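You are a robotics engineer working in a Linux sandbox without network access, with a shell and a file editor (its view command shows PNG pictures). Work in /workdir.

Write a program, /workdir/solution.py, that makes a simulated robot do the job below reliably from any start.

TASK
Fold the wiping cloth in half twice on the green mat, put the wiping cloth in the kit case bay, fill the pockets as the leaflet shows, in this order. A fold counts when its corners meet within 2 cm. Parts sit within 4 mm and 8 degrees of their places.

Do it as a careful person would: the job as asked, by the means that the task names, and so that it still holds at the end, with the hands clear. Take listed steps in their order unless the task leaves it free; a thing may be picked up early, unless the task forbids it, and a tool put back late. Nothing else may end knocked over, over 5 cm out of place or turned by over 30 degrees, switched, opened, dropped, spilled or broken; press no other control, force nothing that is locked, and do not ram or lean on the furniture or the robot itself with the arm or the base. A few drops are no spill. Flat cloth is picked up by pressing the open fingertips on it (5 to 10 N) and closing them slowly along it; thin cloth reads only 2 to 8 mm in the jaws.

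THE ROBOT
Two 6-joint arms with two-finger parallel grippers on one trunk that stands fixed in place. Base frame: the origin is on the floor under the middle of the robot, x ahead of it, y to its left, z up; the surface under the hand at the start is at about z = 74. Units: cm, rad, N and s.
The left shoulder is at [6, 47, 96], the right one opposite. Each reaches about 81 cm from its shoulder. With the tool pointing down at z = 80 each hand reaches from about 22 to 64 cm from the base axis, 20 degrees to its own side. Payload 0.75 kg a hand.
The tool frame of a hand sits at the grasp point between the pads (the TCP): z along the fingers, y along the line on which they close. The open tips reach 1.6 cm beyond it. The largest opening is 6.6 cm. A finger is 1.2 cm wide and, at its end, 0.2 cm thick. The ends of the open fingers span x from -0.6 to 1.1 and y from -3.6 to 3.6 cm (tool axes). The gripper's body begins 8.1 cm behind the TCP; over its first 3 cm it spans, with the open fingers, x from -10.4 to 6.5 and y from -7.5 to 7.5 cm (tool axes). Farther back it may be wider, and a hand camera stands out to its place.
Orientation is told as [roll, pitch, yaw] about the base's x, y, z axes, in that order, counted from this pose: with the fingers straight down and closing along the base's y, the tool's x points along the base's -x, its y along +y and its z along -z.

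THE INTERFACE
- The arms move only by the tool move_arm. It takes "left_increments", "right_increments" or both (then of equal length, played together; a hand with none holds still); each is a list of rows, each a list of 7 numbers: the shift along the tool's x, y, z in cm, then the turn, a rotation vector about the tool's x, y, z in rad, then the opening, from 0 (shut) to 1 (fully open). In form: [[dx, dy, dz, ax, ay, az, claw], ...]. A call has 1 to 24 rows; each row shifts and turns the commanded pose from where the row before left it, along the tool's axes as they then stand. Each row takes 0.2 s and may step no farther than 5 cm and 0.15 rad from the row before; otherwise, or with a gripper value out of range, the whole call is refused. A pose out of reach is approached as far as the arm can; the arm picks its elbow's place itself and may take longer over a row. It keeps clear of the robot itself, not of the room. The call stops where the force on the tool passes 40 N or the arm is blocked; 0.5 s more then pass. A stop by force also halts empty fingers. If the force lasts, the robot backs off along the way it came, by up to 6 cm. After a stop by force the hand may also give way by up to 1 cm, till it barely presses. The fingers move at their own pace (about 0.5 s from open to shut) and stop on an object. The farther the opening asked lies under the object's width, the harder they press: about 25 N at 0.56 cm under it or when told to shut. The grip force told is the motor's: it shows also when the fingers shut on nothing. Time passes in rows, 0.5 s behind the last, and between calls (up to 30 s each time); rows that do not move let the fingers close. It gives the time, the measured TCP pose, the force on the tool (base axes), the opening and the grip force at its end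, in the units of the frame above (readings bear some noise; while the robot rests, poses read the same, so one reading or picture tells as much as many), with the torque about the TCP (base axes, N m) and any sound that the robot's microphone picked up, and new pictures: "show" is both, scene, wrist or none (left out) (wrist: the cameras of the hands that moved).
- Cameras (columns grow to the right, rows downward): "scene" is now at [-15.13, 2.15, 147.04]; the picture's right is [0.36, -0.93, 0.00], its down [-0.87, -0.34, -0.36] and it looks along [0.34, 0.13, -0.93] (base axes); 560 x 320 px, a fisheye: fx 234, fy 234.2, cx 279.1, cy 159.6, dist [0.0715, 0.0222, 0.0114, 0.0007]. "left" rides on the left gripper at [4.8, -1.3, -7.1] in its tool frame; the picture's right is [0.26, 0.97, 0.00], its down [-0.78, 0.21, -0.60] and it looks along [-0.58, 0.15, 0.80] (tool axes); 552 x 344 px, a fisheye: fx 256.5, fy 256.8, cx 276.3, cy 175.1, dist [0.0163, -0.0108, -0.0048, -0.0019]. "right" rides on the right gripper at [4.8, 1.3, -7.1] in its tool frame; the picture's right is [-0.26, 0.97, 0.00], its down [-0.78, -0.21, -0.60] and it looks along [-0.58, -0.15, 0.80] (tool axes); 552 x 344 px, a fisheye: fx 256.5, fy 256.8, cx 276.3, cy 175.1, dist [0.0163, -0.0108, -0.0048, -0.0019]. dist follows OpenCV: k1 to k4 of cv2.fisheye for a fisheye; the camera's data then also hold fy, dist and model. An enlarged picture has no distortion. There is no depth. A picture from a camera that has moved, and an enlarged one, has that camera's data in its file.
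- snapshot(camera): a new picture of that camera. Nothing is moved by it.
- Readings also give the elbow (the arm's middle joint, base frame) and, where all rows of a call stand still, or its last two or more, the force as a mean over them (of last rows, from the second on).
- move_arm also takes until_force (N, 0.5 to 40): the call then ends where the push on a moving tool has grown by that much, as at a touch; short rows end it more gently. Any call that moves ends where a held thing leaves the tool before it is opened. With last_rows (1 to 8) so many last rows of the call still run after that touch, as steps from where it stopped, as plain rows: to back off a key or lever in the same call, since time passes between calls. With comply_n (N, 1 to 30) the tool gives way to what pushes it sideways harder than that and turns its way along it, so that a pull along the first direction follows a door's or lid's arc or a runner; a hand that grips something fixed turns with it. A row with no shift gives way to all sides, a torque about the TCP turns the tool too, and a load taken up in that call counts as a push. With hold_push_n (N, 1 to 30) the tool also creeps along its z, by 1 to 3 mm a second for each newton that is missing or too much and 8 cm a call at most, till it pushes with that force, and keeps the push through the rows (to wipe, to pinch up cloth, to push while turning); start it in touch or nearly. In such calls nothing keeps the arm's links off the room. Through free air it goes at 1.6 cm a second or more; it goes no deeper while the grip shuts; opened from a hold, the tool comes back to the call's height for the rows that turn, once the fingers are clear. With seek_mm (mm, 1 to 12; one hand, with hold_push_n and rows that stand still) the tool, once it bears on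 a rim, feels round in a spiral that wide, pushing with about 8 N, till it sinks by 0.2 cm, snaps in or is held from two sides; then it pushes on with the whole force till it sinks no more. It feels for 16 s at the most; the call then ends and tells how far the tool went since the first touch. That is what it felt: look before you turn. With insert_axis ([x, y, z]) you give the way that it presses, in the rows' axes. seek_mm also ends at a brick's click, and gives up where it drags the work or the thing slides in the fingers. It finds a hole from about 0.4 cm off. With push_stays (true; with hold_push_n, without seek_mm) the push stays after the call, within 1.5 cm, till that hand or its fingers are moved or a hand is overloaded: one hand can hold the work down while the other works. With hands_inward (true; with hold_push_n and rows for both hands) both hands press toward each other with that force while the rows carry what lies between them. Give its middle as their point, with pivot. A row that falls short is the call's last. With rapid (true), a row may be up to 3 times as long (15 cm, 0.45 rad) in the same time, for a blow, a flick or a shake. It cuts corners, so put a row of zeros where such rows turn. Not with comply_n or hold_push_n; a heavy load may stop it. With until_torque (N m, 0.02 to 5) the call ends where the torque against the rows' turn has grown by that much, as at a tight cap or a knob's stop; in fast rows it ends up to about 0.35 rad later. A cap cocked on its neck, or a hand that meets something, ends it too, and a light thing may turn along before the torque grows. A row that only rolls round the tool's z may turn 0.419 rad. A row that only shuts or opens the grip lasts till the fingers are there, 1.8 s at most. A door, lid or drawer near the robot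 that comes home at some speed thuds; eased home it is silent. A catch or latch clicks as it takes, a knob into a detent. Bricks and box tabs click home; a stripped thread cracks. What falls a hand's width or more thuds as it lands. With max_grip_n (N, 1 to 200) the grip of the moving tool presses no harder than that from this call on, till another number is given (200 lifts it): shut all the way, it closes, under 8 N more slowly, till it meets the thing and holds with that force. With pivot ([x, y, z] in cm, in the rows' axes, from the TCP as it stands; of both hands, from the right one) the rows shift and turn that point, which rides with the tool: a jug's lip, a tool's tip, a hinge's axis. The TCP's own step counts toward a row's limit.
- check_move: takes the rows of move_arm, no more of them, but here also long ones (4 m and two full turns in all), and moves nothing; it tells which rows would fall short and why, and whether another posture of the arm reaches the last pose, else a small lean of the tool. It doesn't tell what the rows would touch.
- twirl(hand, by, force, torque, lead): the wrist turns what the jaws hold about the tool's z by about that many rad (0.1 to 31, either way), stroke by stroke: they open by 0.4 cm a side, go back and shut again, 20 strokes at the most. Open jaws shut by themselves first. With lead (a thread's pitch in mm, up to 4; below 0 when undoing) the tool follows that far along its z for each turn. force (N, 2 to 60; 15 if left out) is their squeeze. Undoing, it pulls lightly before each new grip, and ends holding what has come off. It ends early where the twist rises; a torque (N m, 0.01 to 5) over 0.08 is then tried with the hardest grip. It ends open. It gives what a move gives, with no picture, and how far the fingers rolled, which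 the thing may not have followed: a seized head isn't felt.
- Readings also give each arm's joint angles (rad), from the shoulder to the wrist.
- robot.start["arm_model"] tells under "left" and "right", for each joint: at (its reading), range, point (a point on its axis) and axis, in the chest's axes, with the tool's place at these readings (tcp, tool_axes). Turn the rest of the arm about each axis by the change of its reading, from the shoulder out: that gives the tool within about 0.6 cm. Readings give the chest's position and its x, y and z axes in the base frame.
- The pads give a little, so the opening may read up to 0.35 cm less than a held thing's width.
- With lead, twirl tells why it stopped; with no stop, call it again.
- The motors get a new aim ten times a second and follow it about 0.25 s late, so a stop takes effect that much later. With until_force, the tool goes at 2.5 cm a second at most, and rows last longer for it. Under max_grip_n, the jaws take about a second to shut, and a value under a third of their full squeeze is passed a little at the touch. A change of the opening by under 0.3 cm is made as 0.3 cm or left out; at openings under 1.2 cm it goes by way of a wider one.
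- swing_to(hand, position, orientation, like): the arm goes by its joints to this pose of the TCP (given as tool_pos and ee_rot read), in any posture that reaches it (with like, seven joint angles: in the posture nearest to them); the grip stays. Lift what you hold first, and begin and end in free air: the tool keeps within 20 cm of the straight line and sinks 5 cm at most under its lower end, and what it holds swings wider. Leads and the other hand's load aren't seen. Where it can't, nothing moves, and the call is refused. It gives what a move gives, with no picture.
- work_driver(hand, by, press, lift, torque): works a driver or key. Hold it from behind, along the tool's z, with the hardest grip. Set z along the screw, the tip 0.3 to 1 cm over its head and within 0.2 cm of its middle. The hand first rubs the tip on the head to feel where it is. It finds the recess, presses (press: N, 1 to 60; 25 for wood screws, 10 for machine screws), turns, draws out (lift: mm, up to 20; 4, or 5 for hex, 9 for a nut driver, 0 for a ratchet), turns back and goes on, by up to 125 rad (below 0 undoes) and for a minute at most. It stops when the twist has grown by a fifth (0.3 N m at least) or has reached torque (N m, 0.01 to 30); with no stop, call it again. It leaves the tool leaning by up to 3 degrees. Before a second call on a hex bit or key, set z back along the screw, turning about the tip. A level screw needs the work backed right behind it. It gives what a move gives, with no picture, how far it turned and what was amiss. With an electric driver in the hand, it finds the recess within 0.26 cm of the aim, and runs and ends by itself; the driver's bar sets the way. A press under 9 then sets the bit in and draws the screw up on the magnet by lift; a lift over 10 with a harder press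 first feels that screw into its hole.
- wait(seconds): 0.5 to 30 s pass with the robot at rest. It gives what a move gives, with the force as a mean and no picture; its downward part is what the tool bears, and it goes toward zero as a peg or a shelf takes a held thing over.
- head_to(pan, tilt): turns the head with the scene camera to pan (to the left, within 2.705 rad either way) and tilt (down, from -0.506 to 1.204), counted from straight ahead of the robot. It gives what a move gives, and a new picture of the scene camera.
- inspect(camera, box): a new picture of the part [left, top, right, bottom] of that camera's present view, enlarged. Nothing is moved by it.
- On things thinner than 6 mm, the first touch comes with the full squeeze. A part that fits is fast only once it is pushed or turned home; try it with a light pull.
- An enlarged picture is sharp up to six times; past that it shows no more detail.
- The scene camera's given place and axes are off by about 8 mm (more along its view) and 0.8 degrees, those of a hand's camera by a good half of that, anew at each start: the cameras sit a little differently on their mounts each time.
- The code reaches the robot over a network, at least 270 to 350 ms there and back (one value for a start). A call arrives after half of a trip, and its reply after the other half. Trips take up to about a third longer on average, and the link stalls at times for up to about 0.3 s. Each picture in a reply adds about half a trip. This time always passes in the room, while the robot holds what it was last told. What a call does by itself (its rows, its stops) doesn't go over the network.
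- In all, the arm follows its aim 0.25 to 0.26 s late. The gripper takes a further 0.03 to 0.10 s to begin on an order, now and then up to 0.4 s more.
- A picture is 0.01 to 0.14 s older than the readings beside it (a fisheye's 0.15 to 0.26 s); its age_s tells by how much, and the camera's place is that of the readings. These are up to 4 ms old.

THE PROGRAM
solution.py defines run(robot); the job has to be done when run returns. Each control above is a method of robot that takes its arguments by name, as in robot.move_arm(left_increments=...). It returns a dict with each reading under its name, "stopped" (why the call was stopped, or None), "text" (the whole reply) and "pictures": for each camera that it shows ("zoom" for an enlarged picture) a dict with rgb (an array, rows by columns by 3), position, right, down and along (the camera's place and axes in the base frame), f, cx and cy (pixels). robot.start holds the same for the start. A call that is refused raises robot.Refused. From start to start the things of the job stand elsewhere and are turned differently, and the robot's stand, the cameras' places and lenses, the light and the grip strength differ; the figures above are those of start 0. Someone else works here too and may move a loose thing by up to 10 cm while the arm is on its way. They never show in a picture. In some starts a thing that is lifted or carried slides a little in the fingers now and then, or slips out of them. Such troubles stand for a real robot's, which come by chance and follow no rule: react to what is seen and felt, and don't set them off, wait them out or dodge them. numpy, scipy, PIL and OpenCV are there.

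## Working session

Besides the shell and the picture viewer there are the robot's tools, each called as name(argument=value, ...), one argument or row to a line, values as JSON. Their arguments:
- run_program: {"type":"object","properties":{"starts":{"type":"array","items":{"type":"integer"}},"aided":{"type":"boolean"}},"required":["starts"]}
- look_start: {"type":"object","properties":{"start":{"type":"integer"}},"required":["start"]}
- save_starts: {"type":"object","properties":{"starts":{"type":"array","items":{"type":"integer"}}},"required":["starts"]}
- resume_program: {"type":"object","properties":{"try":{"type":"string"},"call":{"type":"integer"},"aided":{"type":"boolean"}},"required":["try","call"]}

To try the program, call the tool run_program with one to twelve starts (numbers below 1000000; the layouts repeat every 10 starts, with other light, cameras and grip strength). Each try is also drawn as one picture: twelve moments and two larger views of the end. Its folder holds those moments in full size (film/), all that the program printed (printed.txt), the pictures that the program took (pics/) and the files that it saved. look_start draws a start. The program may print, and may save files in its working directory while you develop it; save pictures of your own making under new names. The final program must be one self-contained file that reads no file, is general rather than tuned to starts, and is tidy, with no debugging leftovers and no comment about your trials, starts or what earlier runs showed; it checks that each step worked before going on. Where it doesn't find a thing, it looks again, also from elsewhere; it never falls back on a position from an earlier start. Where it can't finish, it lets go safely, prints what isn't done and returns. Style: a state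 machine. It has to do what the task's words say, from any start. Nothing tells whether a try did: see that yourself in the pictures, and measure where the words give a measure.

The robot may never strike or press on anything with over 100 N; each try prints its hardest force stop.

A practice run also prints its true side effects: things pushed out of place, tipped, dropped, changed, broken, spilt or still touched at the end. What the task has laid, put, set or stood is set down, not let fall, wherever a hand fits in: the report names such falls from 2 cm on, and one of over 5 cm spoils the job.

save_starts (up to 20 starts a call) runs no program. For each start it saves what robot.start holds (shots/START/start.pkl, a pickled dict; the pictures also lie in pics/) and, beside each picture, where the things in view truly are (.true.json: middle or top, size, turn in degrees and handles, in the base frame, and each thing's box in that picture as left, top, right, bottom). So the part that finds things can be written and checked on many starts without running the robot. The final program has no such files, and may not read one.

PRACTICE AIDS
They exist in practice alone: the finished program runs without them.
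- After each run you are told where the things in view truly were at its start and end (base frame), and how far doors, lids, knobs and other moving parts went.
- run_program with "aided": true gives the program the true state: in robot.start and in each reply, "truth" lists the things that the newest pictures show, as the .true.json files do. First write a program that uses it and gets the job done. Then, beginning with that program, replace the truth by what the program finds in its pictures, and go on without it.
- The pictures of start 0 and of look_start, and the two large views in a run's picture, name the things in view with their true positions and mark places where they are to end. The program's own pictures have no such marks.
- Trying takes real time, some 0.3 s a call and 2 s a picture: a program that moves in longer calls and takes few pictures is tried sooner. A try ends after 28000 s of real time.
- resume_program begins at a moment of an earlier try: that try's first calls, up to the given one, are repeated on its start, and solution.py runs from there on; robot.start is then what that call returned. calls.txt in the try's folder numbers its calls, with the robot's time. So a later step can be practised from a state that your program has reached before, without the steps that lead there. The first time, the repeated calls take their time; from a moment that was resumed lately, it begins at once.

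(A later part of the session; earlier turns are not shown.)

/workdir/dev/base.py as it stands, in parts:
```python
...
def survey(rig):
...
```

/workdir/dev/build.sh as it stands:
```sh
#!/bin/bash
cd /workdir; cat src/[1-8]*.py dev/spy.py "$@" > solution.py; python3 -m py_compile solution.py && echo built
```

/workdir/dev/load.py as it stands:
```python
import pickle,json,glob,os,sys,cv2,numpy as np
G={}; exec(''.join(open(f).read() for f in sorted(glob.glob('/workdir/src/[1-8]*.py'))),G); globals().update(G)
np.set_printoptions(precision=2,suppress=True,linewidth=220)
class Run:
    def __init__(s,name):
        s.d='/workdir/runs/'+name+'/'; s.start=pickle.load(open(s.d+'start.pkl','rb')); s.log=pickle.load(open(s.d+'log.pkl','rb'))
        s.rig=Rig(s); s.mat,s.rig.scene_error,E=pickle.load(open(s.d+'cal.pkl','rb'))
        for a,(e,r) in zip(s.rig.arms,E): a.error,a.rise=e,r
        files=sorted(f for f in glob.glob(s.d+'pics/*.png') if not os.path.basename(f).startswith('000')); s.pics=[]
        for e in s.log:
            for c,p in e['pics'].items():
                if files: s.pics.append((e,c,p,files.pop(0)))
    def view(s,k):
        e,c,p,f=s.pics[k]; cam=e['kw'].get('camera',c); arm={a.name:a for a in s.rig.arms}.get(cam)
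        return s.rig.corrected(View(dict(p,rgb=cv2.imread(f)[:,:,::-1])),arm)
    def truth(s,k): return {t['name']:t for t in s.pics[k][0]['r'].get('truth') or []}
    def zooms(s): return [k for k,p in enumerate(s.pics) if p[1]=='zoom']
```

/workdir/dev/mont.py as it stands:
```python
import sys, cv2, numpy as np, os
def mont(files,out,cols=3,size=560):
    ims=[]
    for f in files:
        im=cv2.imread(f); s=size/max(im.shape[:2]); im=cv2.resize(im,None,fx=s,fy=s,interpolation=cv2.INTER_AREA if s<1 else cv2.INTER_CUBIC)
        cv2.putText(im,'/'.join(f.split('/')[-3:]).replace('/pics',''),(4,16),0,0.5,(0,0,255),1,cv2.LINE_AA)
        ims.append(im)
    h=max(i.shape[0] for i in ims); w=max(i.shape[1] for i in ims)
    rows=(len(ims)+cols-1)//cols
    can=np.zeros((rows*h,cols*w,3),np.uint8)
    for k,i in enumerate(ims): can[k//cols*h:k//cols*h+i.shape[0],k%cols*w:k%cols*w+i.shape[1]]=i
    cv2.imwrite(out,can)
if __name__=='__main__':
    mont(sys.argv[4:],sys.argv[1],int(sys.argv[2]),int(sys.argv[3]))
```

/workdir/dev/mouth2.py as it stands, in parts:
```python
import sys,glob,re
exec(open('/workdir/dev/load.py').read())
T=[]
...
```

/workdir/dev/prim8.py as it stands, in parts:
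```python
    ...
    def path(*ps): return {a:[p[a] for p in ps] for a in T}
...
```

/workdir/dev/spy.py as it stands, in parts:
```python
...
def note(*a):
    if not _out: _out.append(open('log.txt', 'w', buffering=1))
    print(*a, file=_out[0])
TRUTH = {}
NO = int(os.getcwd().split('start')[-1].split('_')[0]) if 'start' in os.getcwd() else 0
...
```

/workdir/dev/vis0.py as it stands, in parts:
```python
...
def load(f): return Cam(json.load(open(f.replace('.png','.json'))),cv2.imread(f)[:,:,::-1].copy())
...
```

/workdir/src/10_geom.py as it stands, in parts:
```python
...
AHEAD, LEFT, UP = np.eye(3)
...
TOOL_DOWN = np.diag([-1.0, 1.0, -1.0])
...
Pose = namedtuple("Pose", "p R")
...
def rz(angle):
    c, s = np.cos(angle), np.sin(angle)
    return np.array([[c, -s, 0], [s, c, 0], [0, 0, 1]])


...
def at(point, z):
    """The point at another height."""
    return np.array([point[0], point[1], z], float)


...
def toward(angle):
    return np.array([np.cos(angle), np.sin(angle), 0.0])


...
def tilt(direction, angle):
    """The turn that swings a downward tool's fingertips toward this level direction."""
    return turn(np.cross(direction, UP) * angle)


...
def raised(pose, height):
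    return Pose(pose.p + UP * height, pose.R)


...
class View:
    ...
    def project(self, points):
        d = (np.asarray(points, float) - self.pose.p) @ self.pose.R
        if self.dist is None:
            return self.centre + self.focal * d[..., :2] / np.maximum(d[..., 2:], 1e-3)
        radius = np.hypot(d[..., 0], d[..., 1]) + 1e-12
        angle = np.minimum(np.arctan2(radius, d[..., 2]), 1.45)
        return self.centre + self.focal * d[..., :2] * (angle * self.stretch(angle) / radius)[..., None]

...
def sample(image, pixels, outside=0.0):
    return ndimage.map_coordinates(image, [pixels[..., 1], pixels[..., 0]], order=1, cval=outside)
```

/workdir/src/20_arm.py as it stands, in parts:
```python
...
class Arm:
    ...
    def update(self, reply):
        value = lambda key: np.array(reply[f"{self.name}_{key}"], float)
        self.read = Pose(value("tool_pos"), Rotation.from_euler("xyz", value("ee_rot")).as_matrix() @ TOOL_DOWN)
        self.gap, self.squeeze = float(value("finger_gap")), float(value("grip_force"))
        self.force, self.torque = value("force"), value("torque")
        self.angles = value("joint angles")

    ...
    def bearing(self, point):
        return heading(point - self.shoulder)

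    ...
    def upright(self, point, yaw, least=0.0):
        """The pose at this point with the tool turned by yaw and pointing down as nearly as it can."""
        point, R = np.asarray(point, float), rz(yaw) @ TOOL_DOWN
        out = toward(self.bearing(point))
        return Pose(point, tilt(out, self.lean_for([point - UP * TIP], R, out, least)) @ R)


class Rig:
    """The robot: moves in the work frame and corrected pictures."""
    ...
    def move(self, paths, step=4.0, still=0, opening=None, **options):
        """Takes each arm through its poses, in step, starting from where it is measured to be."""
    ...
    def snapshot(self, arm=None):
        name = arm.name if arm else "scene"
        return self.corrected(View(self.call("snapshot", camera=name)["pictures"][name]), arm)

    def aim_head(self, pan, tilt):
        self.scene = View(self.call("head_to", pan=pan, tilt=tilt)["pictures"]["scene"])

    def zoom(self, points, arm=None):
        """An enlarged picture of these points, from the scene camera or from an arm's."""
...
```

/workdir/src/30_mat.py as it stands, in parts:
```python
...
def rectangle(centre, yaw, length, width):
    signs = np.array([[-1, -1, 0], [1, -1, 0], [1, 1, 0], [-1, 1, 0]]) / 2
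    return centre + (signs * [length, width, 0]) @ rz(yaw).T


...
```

```bash
cd /workdir && python3 - <<'E'
import json,glob
j=json.load(open(glob.glob('shots/1/pics/*scene*.true.json')[0]))
for t in (j if isinstance(j,list) else j['things']): print(json.dumps(t)[:600])
E
ls shots/1/pics; ls runs | sed 's/_.*//' | uniq -c | tr '\n' ' '; du -sh runs; df -h /workdir | tail -1
```

```text
{"name": "wiping cloth", "centre": [48.6, -0.1, 74.1], "corners": [[33.2, -16.9, 74.1], [65.5, -14.9, 74.1], [62.9, 17.3, 74.1], [30.6, 15.3, 74.1]], "top_z": 74.3, "own_corners": [[30.6, 15.3, 74.1], [33.2, -16.9, 74.1], [65.5, -14.9, 74.1], [62.9, 17.3, 74.1]], "lies_open": 1.0, "box": [213, 169, 301, 246]}
{"name": "green mat", "top": [48.5, 0.0, 74.0], "size": [44.0, 44.0], "yaw": -90.0}
{"name": "kit case bay", "top": [41.4, -34.6, 74.4], "size": [24.4, 19.4], "yaw": -110.0}
{"name": "kit case", "centre": [46.9, -36.6, 76.0], "size": [25.6, 32.4, 4.0], "yaw": -110.0, "tilt": 0, "foot_top_z": [74.0, 78.0], "box": [305, 160, 374, 230]}
{"name": "air duster can", "centre": [58.2, 45.7, 78.8], "size": [4.0, 4.0, 9.6], "yaw": 67.0, "tilt": 0, "foot_top_z": [74.0, 83.6], "box": [139, 177, 156, 198]}
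{"name": "swab tube", "centre": [27.6, 26.1, 78.2], "size": [2.5, 2.5, 8.4], "yaw": 11.0, "tilt": 0, "foot_top_z": [74.0, 82.4], "box": [174, 240, 189, 258]}
{"name": "solvent bottle", "centre": [38.5, 38.1, 78.2], "size": [3.4, 3.4, 8.4], "yaw": -166.0, "tilt": 0, "foot_top_z": [74.0, 82.4], "box": [148, 217, 164, 235]}
{"name": "grease stick", "centre": [49.1, 36.4, 77.7], "size": [2.8, 2.8, 7.4], "yaw": -159.0, "tilt": 0, "foot_top_z": [74.0, 81.4], "box": [158, 196, 170, 212]}
{"name": "wipes box", "centre": [48.0, 29.0, 76.9], "size": [4.4, 2.8, 5.8], "yaw": 17.0, "tilt": 0, "foot_top_z": [74.0, 79.8], "box": [175, 197, 188, 215]}
{"name": "ferrule cleaner", "centre": [68.4, 27.1, 78.0], "size": [2.0, 2.0, 8.0], "yaw": -70.0, "tilt": 0, "foot_top_z": [74.0, 82.0]}
{"name": "eye loupe", "centre": [55.3, 38.1, 76.5], "size": [2.9, 2.9, 5.1], "yaw": -148.0, "tilt": 0, "foot_top_z": [74.0, 79.1], "box": [159, 188, 169, 201]}
{"name": "dust cap pot", "centre": [63.0, 27.1, 76.5], "size": [3.6, 3.6, 5.0], "yaw": -57.0, "tilt": 0, "foot_top_z": [74.0, 79.0], "box": [184, 173, 195, 185]}
000_left.json
000_left.png
000_left.true.json
000_right.json
000_right.png
000_right.true.json
000_scene.json
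000_scene.png
000_scene.true.json
      1 002       3 003       3 004       6 005       6 006      12 007       9 008       8 009       8 010       8 011       8 012      12 013       8 014       8 015       8 016       8 017       1 018       1 019       8 020      10 021      12 022      12 023      12 024       1 025       1 026       1 027      12 028      12 029      12 030      12 031      12 032      12 033      12 034      12 035      12 036      12 037      12 038      12 039      12 040      12 041      12 042      12 043 5.6G	runs
/dev/vda        252G  7.3G   74G   9% /
```

View /workdir/start0/pics/000_scene.png

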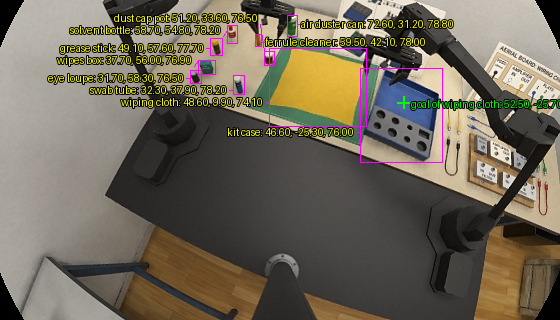

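```bash
cd /workdir && ls runs/005_*; ls runs/005_start*/pics | head -80; python3 - <<'E'
import sys,glob
sys.path.insert(0,'dev')
from mont import mont
F=sorted(glob.glob('runs/005_*/pics/005_zoom.png'))
print(F)
mont(F,'view/a.png',3,560)
F=sorted(glob.glob('runs/005_*/pics/006_zoom.png'))
mont(F,'view/b.png',3,560)
E
```

```text
runs/005_start1:
calls.txt
film
film.png
log.pkl
log.txt
pics
printed.txt
solution.py

runs/005_start11:
calls.txt
film
film.png
log.pkl
log.txt
pics
printed.txt
solution.py

runs/005_start21:
calls.txt
film
film.png
log.pkl
log.txt
pics
printed.txt
solution.py

runs/005_start31:
calls.txt
film
film.png
log.pkl
log.txt
pics
printed.txt
solution.py

runs/005_start41:
calls.txt
film
film.png
log.pkl
log.txt
pics
printed.txt
solution.py

runs/005_start51:
calls.txt
film
film.png
log.pkl
log.txt
pics
printed.txt
solution.py
runs/005_start1/pics:
000_left.json
000_left.png
000_right.json
000_right.png
000_scene.json
000_scene.png
003_scene.json
003_scene.png
004_zoom.json
004_zoom.png
005_zoom.json
005_zoom.png
006_zoom.json
006_zoom.png
007_right.json
007_right.png
009_right.json
009_right.png
010_right.json
010_right.png
012_right.json
012_right.png
013_right.json
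013_right.png
015_right.json
015_right.png
016_right.json
016_right.png
018_right.json
018_right.png
019_right.json
019_right.png
021_right.json
021_right.png
022_right.json
022_right.png
024_right.json
024_right.png
025_right.json
025_right.png
027_right.json
027_right.png
028_right.json
028_right.png
030_right.json
030_right.png
031_right.json
031_right.png
034_left.json
034_left.png
036_left.json
036_left.png
037_left.json
037_left.png
039_left.json
039_left.png
040_left.json
040_left.png
042_left.json
042_left.png
043_left.json
043_left.png
045_left.json
045_left.png
046_left.json
046_left.png
048_left.json
048_left.png
049_left.json
049_left.png
051_left.json
051_left.png
052_left.json
052_left.png
056_left.json
056_left.png
056_right.json
056_right.png
058_left.json
['runs/005_start1/pics/005_zoom.png', 'runs/005_start11/pics/005_zoom.png', 'runs/005_start21/pics/005_zoom.png', 'runs/005_start31/pics/005_zoom.png', 'runs/005_start41/pics/005_zoom.png', 'runs/005_start51/pics/005_zoom.png']
```

View /workdir/view/a.png

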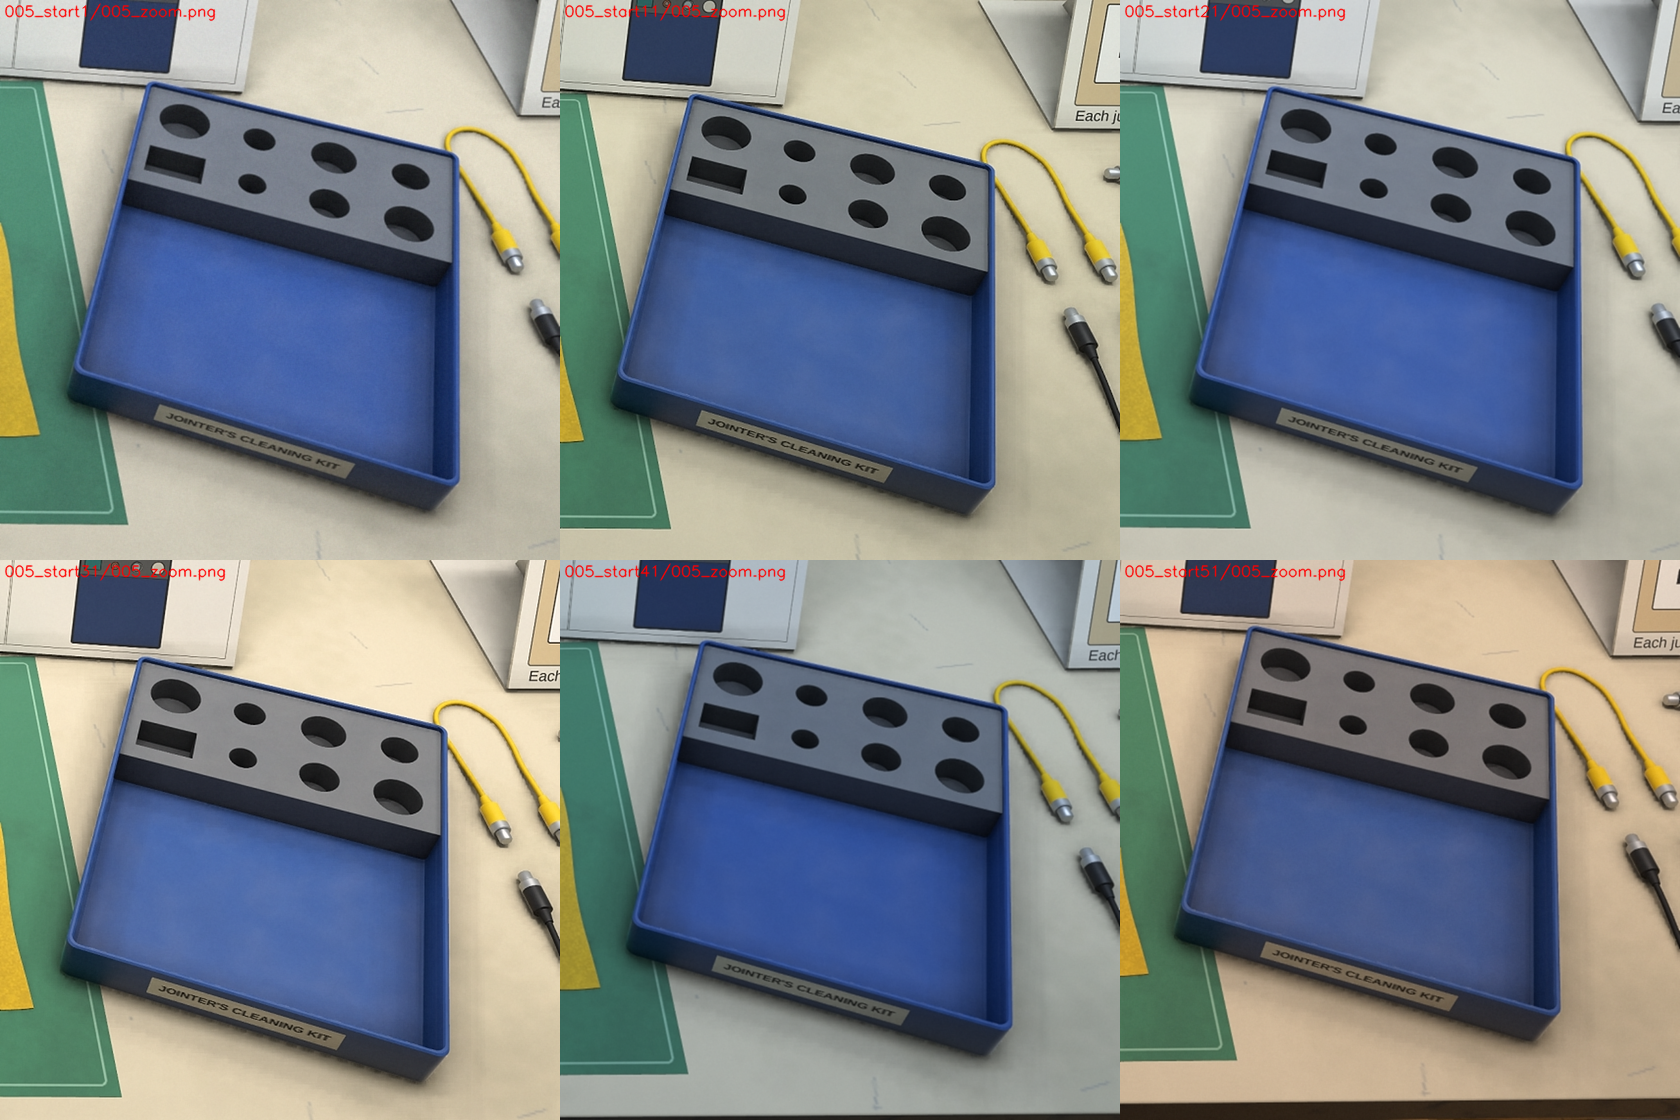

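View /workdir/view/b.png

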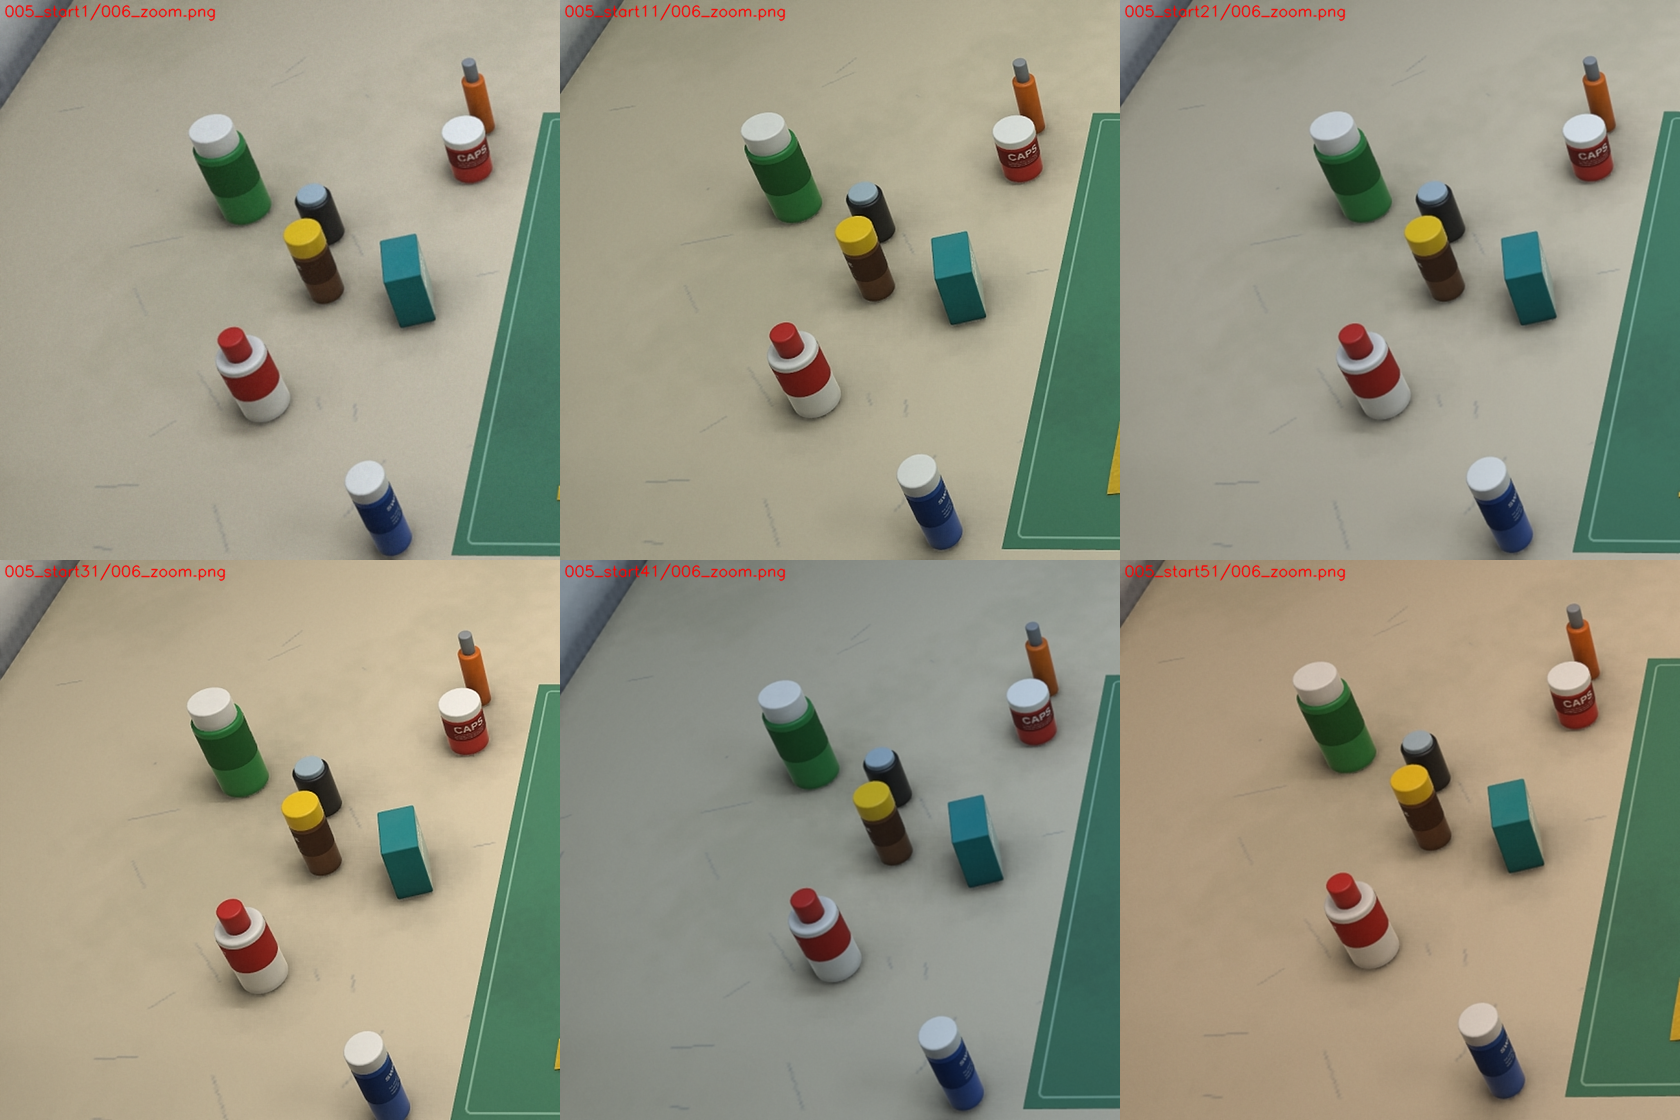

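```bash
cd /workdir && python3 - <<'E'
import pickle,numpy as np,json,glob
L=pickle.load(open('runs/043_start113/log.pkl','rb'))
t0=0;w=0
import collections
S=collections.defaultdict(lambda:[0,0,0])
for e in L:
    t=e['r'].get('t',t0); S[e['name']][0]+=1; S[e['name']][1]+=e['wall']; S[e['name']][2]+=t-t0; t0=t
print({k:np.round(v,1).tolist() for k,v in S.items()}); print(open('runs/043_start113/log.txt').read()[-40:])
t0=0
for e in L[:24]:
    t=e['r'].get('t',t0); print(e['name'],round(e['wall'],1),round(t-t0,1),end=' | '); t0=t
print()
N=['air duster can','swab tube','solvent bottle','grease stick','wipes box','ferrule cleaner','eye loupe','dust cap pot']
for no in range(10):
    T={}
    for f in glob.glob('shots/%d/pics/*.true.json'%no):
        j=json.load(open(f)); T.update({t['name']:t for t in (j if isinstance(j,list) else j['things'])})
    print(no,[tuple(T[n]['centre'][:2]) if n in T else None for n in N],T['wipes box']['yaw'] if 'wipes box' in T else '', [T[n]['size'] for n in N if n in T] if no<3 else '')
E
cat runs/043_start113/printed.txt | head -20
```

```text
{'move_arm': [119.0, 1029.4, 303.1], 'head_to': [1.0, 3.0, 1.5], 'inspect': [29.0, 90.6, 0.0], 'snapshot': [17.0, 43.7, 0.0]}
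case [0. 0. 0.]
wall 1171.4815502166748

move_arm 2.7 2.5 | head_to 3.0 1.5 | inspect 1.7 0.0 | move_arm 3.3 4.2 | snapshot 1.5 0.0 | snapshot 1.7 0.0 | move_arm 2.7 3.1 | snapshot 1.5 0.0 | snapshot 1.7 0.0 | move_arm 2.7 3.9 | snapshot 3.0 0.0 | snapshot 1.9 0.0 | move_arm 4.2 5.4 | snapshot 2.9 0.0 | snapshot 1.9 0.0 | move_arm 2.0 3.5 | snapshot 1.9 0.0 | snapshot 1.8 0.0 | move_arm 2.2 3.5 | snapshot 2.5 0.0 | snapshot 1.5 0.0 | move_arm 3.2 4.9 | inspect 1.5 0.0 | move_arm 3.4 3.8 | 
0 [(72.6, 31.2), (32.3, 37.9), (58.7, 54.8), (49.1, 57.6), (37.7, 56.0), (59.5, 42.1), (31.7, 58.3), (51.2, 33.6)] -66.0 [[4.0, 4.0, 9.6], [2.5, 2.5, 8.4], [3.4, 3.4, 8.4], [2.8, 2.8, 7.4], [4.4, 2.8, 5.8], [2.0, 2.0, 8.0], [2.9, 2.9, 5.1], [3.6, 3.6, 5.0]]
1 [(58.2, 45.7), (27.6, 26.1), (38.5, 38.1), (49.1, 36.4), (48.0, 29.0), (68.4, 27.1), (55.3, 38.1), (63.0, 27.1)] 17.0 [[4.0, 4.0, 9.6], [2.5, 2.5, 8.4], [3.4, 3.4, 8.4], [2.8, 2.8, 7.4], [4.4, 2.8, 5.8], [2.0, 2.0, 8.0], [2.9, 2.9, 5.1], [3.6, 3.6, 5.0]]
2 [(33.8, 42.9), (44.9, 26.8), (50.8, 31.5), (67.6, 42.3), (47.7, 41.4), (68.7, 27.5), (54.2, 44.1), (31.1, 31.9)] -134.0 [[4.0, 4.0, 9.6], [2.5, 2.5, 8.4], [3.4, 3.4, 8.4], [2.8, 2.8, 7.4], [4.4, 2.8, 5.8], [2.0, 2.0, 8.0], [2.9, 2.9, 5.1], [3.6, 3.6, 5.0]]
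3 [(51.9, 37.9), (30.0, 34.2), (65.4, 30.3), (59.5, 32.2), (35.8, 50.6), (23.8, 36.2), (42.4, 40.3), (68.0, 43.4)] -118.0 
4 [(30.9, 41.7), (68.8, 23.4), (59.4, 37.6), (23.5, 36.2), (29.0, 33.7), (35.6, 28.7), (44.8, 30.7), (52.9, 41.4)] -107.0 
5 [(63.5, 35.6), (46.2, 27.2), (68.9, 28.1), (70.5, 36.7), (50.7, 36.4), (32.7, 40.3), (73.7, 21.3), (35.1, 29.7)] 174.0 
6 [(29.5, 54.3), (46.2, 38.1), (63.3, 42.7), (50.5, 29.3), (54.2, 36.0), (27.6, 42.9), (36.3, 33.0), (27.9, 32.9)] -44.0 
7 [(67.7, 31.7), (55.0, 39.2), (62.0, 41.6), (45.6, 43.5), (23.9, 32.2), (22.7, 38.9), (36.2, 40.8), (40.3, 29.4)] 119.0 
8 [(44.8, 29.6), (57.2, 37.9), (71.9, 23.8), (65.0, 27.0), (45.1, 46.9), (29.2, 33.0), (36.5, 38.9), (30.0, 27.2)] 16.0 
9 [(39.9, 27.9), (34.0, 39.7), (31.2, 33.3), (50.8, 37.9), (58.6, 46.1), (54.2, 30.2), (75.4, 21.2), (40.5, 35.8)] -178.0 
```

```bash
cd /workdir && python3 - <<'E'
import sys,glob
sys.path.insert(0,'dev')
from mont import mont
F=[f'runs/005_start1/pics/{n}.png' for n in ('018_right','019_right','021_right','022_right')]+['start0/pics/000_left.png','start0/pics/000_right.png']
mont(F,'view/a.png',2,800)
E
```

```text
(no output)
```

View /workdir/view/a.png

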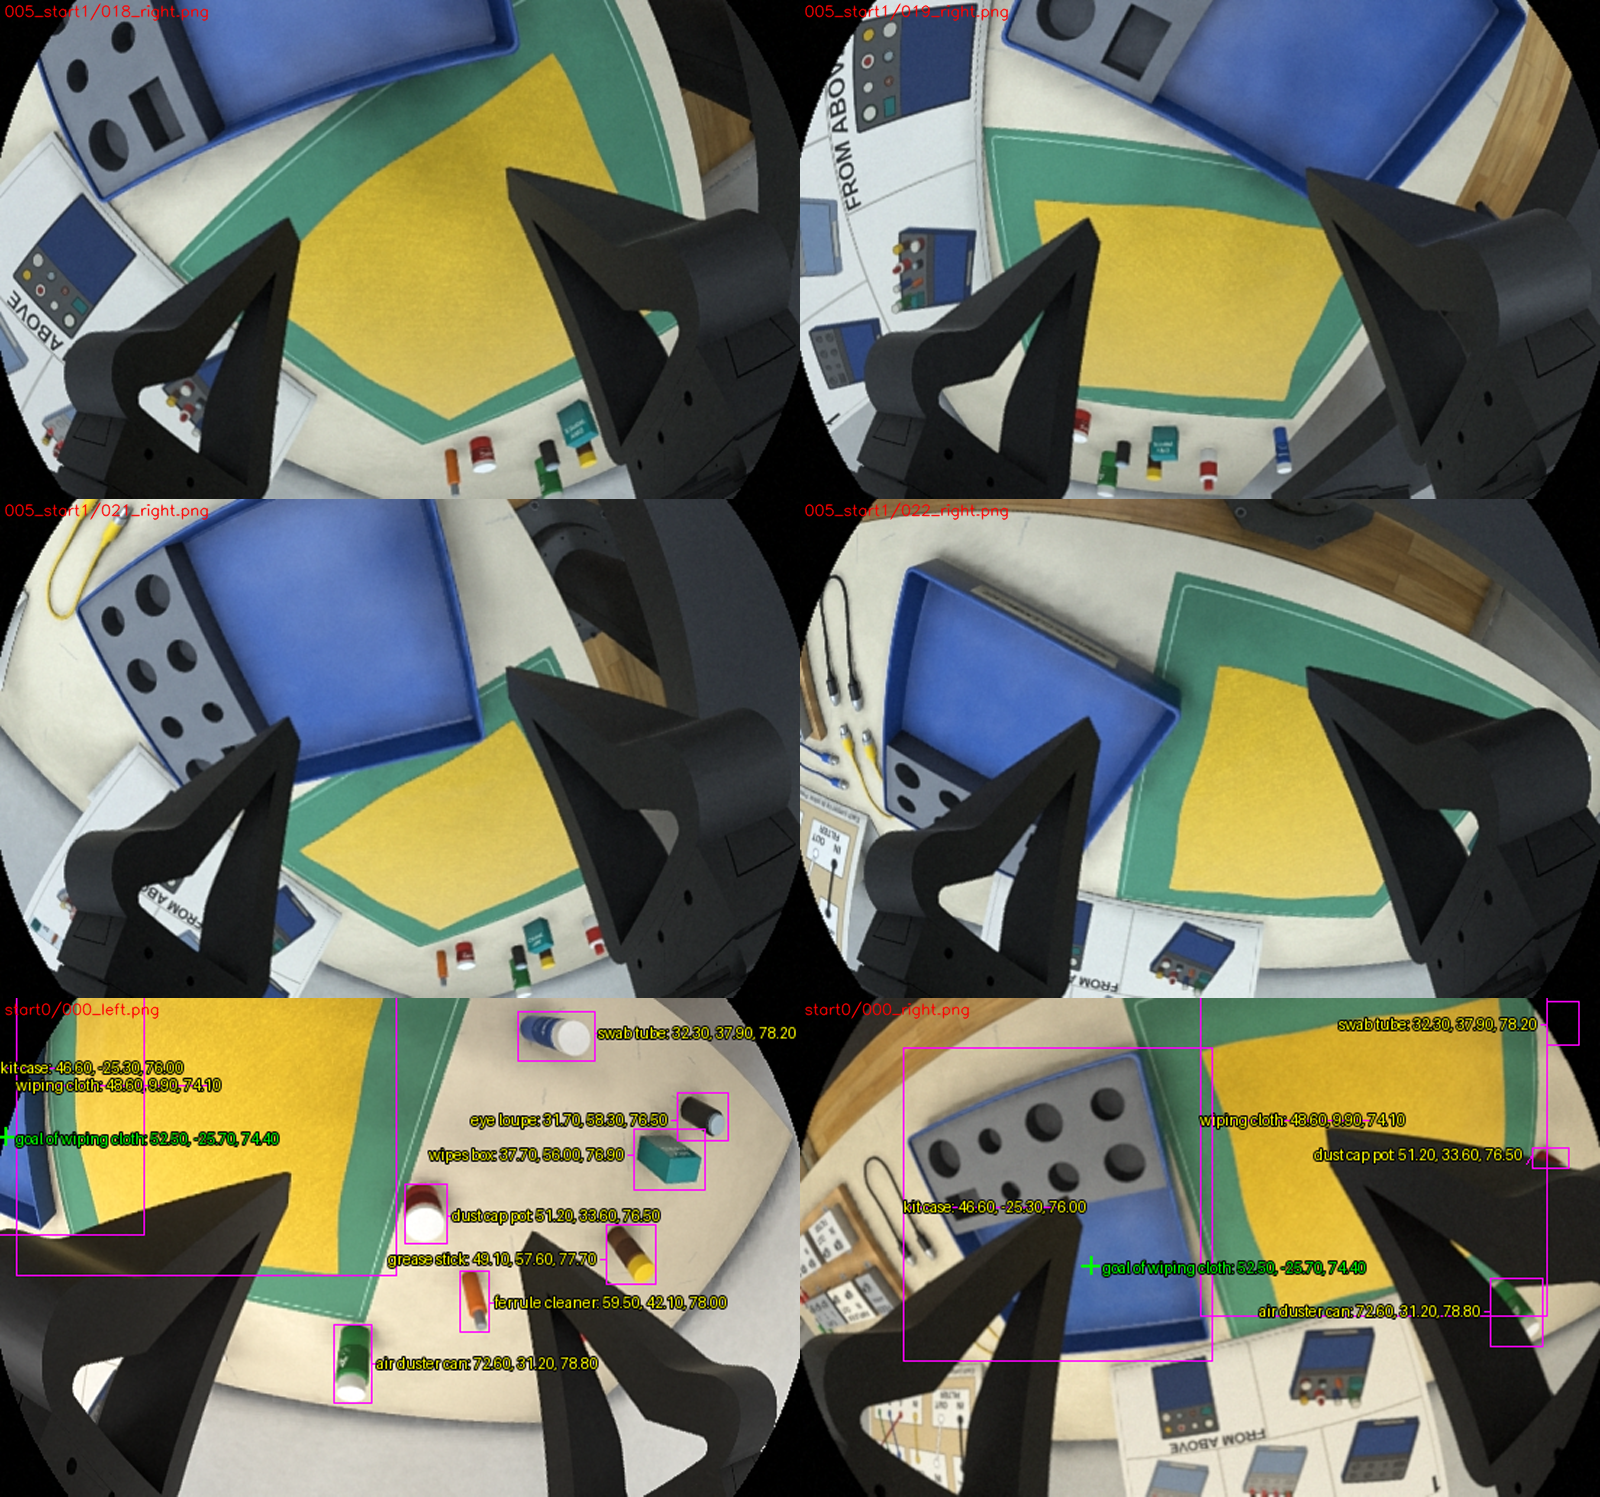

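```bash
cd /workdir && cat > /tmp/pk.py <<'E'
exec(open('/workdir/dev/load.py').read())
out=[]
for d in sorted(glob.glob('/workdir/runs/034_*'))[:12]:
    try: r=Run(os.path.basename(d))
    except Exception as e: continue
    k=r.zooms()[-1]; v=r.view(k); T=r.truth(k)
    if 'kit case' not in T: continue
    c=T['kit case']; yaw=np.radians(c['yaw'])
    # u along row, w toward foam
    w=toward(yaw+np.pi/2); u=toward(yaw)
    a,b=np.meshgrid(np.arange(-15,15,.05),np.arange(18,2,-.05))
    P=at(c['centre'],77.6)+a[...,None]*u+b[...,None]*w
    px=v.project(P).astype(np.float32); im=cv2.remap(v.rgb[...,::-1].astype(np.uint8),px[...,0],px[...,1],cv2.INTER_LINEAR)
    for x in range(-15,15,5): cv2.line(im,((x+15)*20,0),((x+15)*20,8),(0,0,255))
    for y in range(5,18,5): cv2.line(im,(0,(18-y)*20),(8,(18-y)*20),(0,0,255))
    cv2.putText(im,os.path.basename(d),(10,310),0,.5,(0,0,255)); out.append(im)
while len(out)%3: out.append(out[0]*0)
cv2.imwrite('/workdir/view/a.png',np.vstack([np.hstack(out[i:i+3]) for i in range(0,len(out),3)]))
E
python3 /tmp/pk.py
```

```text
(no output)
```

View /workdir/view/a.png

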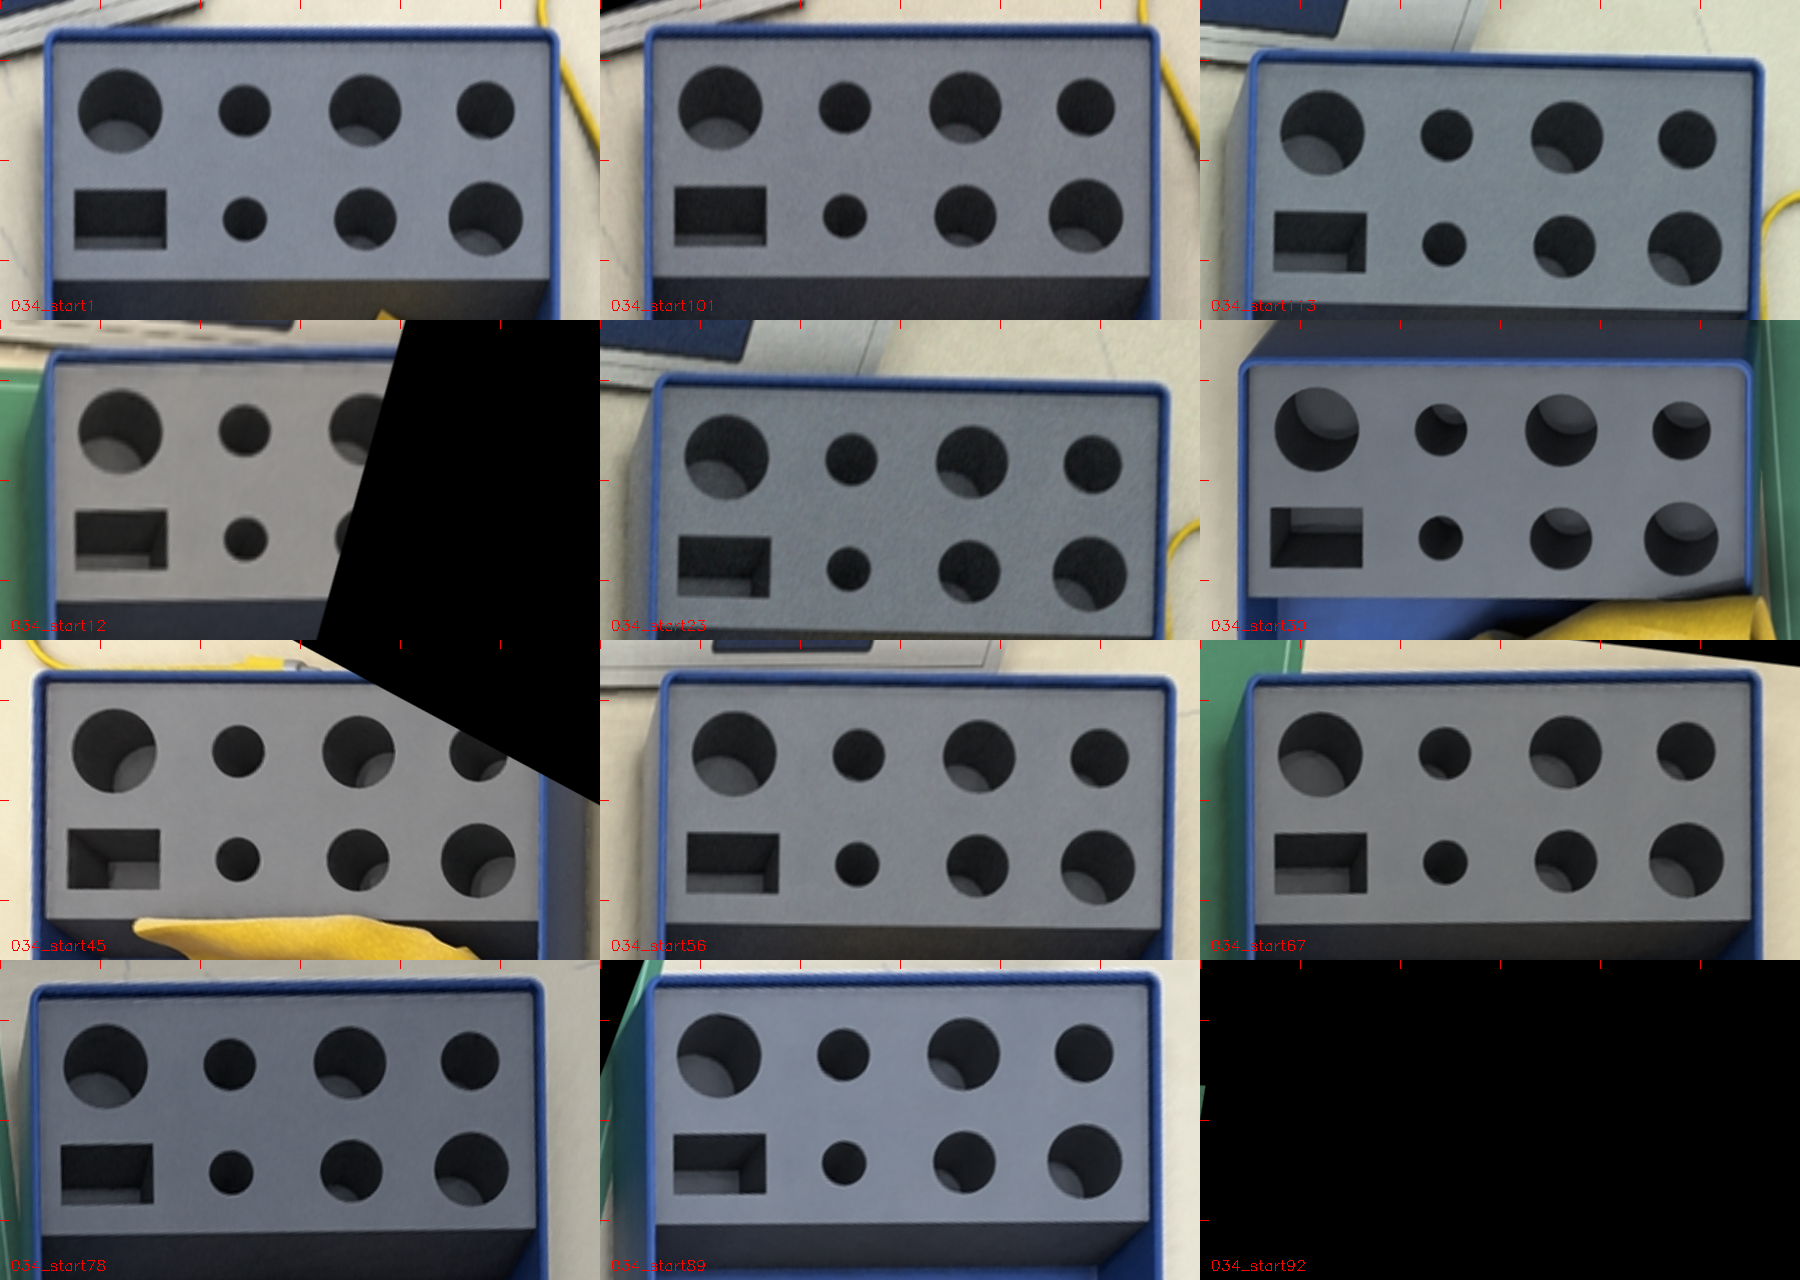

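```bash
cd /workdir && cat > /tmp/pk.py <<'E'
exec(open('/workdir/dev/load.py').read())
M=np.array([[-9,12.4,4.25],[-2.8,12.4,2.65],[3.25,12.4,3.65],[9.25,12.4,2.95],[-9,7,0],[-2.8,7,2.25],[3.25,7,3.15],[9.25,7,3.75]])
R=[]
for d in sorted(glob.glob('/workdir/runs/03[234]_*')):
    try: r=Run(os.path.basename(d))
    except Exception as e: continue
    k=r.zooms()[-1]; v=r.view(k); T=r.truth(k)
    if 'kit case' not in T: continue
    c=T['kit case']; yaw=np.radians(c['yaw'])
    w=toward(yaw+np.pi/2); u=toward(yaw); s=.02
    a,b=np.meshgrid(np.arange(-15,15,s),np.arange(2,18,s))
    P=at(c['centre'],77.6)+a[...,None]*u+b[...,None]*w
    g=sample(v.rgb.mean(-1),v.project(P),np.nan)
    foam=np.nanmedian(g[(abs(a)<11)&(abs(b-9.7)<.4)]); dark=np.nanpercentile(g[(abs(a)<11)&(abs(b-9.7)<4)],5)
    lab,n=ndimage.label(g<(foam+dark)/2+.1*(foam-dark)); res=[]
    for m in M:
        l=lab[int((m[1]-2)/s),int((m[0]+15)/s)]
        if not l: break
        mk=ndimage.binary_fill_holes(lab==l); A=mk.sum()*s*s
        res.append([a[mk].mean(),b[mk].mean(),2*np.sqrt(A/np.pi),a[mk].std()*12**.5,b[mk].std()*12**.5])
    if len(res)<8: continue
    res=np.array(res)
    if abs(res[:,2]-M[:,2])[M[:,2]>0].max()>.15: continue
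    z=(res[:,0]+1j*res[:,1]); m=M[:,0]+1j*M[:,1]; rot=np.vdot(m-m.mean(),z-z.mean()); rot/=abs(rot)
    zz=(z-z.mean())/rot; R.append(np.c_[zz.real,zz.imag,res[:,2:]]); R[-1]=np.r_[R[-1],[[z.mean().real,z.mean().imag,0,0,0]]]
R=np.array(R); np.set_printoptions(precision=3); print(len(R)); print(np.median(R,0)); print(R.std(0))
E
python3 /tmp/pk.py
```

```text
18
[[-9.173  2.717  4.203  3.659  3.628]
 [-2.962  2.701  2.628  2.277  2.275]
 [ 3.06   2.713  3.611  3.141  3.119]
 [ 9.07   2.707  2.919  2.535  2.526]
 [-9.172 -2.707  4.213  4.643  3.008]
 [-2.96  -2.718  2.229  1.929  1.933]
 [ 3.055 -2.71   3.119  2.713  2.697]
 [ 9.076 -2.703  3.709  3.223  3.208]
 [ 0.158  9.916  0.     0.     0.   ]]
[[0.012 0.01  0.011 0.011 0.019]
 [0.006 0.01  0.007 0.007 0.008]
 [0.009 0.011 0.009 0.008 0.014]
 [0.019 0.012 0.008 0.007 0.01 ]
 [0.017 0.011 0.009 0.012 0.012]
 [0.01  0.014 0.008 0.007 0.009]
 [0.004 0.009 0.009 0.007 0.013]
 [0.012 0.009 0.01  0.01  0.015]
 [0.319 0.376 0.    0.    0.   ]]/tmp/pk.py:14: RuntimeWarning: All-NaN slice encountered
  foam=np.nanmedian(g[(abs(a)<11)&(abs(b-9.7)<.4)]); dark=np.nanpercentile(g[(abs(a)<11)&(abs(b-9.7)<4)],5)
numpy/lib/_nanfunctions_impl.py:1406: RuntimeWarning: All-NaN slice encountered
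  return _nanquantile_unchecked(
```

```bash
cd /workdir && cp src/40_cloth.py dev/old_cloth_043.py && cat > dev/p0.py <<'E'
NAMES=['air duster can','swab tube','solvent bottle','grease stick','wipes box','ferrule cleaner','eye loupe','dust cap pot']
def mark(rig,tag): note('##',len(rig.robot.log),tag)
def cube(c,w,z0,z1): return np.r_[rectangle(at(c,z0),0,w,w),rectangle(at(c,z1),0,w,w)]
def main(robot):
    rig=Rig(robot); mat=survey(rig); L,R=rig.arms
    rig.move({L:[L.upright([20,72,106],0.9)],R:[R.upright([22,-66,106],-0.9)]})
    rig.aim_head(0.6,0.8)
    rig.zoom(np.r_[rectangle(np.array([49,40,74.]),0,62,46),rectangle(np.array([49,40,84.]),0,62,46)]); mark(rig,'all')
    rig.zoom(cube([36,40],38,74,84)); mark(rig,'near'); rig.zoom(cube([62,38],38,74,84)); mark(rig,'far')
    rig.aim_head(0,0.8)
    K=TRUTH['kit case']; rig.zoom(cube(K['centre'],44,74,78)); mark(rig,'case')
    y=np.radians(K['yaw']); u,w=toward(y),toward(y+np.pi/2)
    for k,n in enumerate(NAMES):
        t=TRUTH[n]; p=np.array(t['centre']); top=t['foot_top_z'][1]
        g=L.upright(at(p,max(top+5,88)),L.bearing(p))
        q=at(np.array(K['centre'])+u*[-9.17,-2.96,3.06,9.07][k%4]+w*[12.6,7.2][k//4],86)
        rig.move({L:[raised(g,5),g],R:[R.upright(q,R.bearing(q)+[0,1.2,-1.2,.6][k%4])]},still=2)
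        rig.snapshot(L); mark(rig,'L%d'%k); rig.zoom(cube(p,6,74,top),L); mark(rig,'Z%d'%k)
        if k in (0,3,5): rig.snapshot(R); mark(rig,'R%d'%k)
        rig.move({L:[raised(L.pose,4)]})
    if NO<2:
        rig.move({L:[L.upright([34,33,104],-.9)],R:[R.upright([34,-33,98],.9)]})
        for k,(yaw,roll) in enumerate(((1.57,0),(1.57,1.57))):
            Rm=tilt(LEFT,1.57)@rz(yaw+roll*(1 if NO else -1))@TOOL_DOWN
            rig.move({R:[Pose(np.array([35,8.,108]),Rm)]},still=2,opening=4)
            rig.zoom(cube([35,2],24,106,110)); mark(rig,'hand%d'%k); note(R.pose)
E
dev/build.sh dev/base.py dev/p0.py
```

```text
built
```

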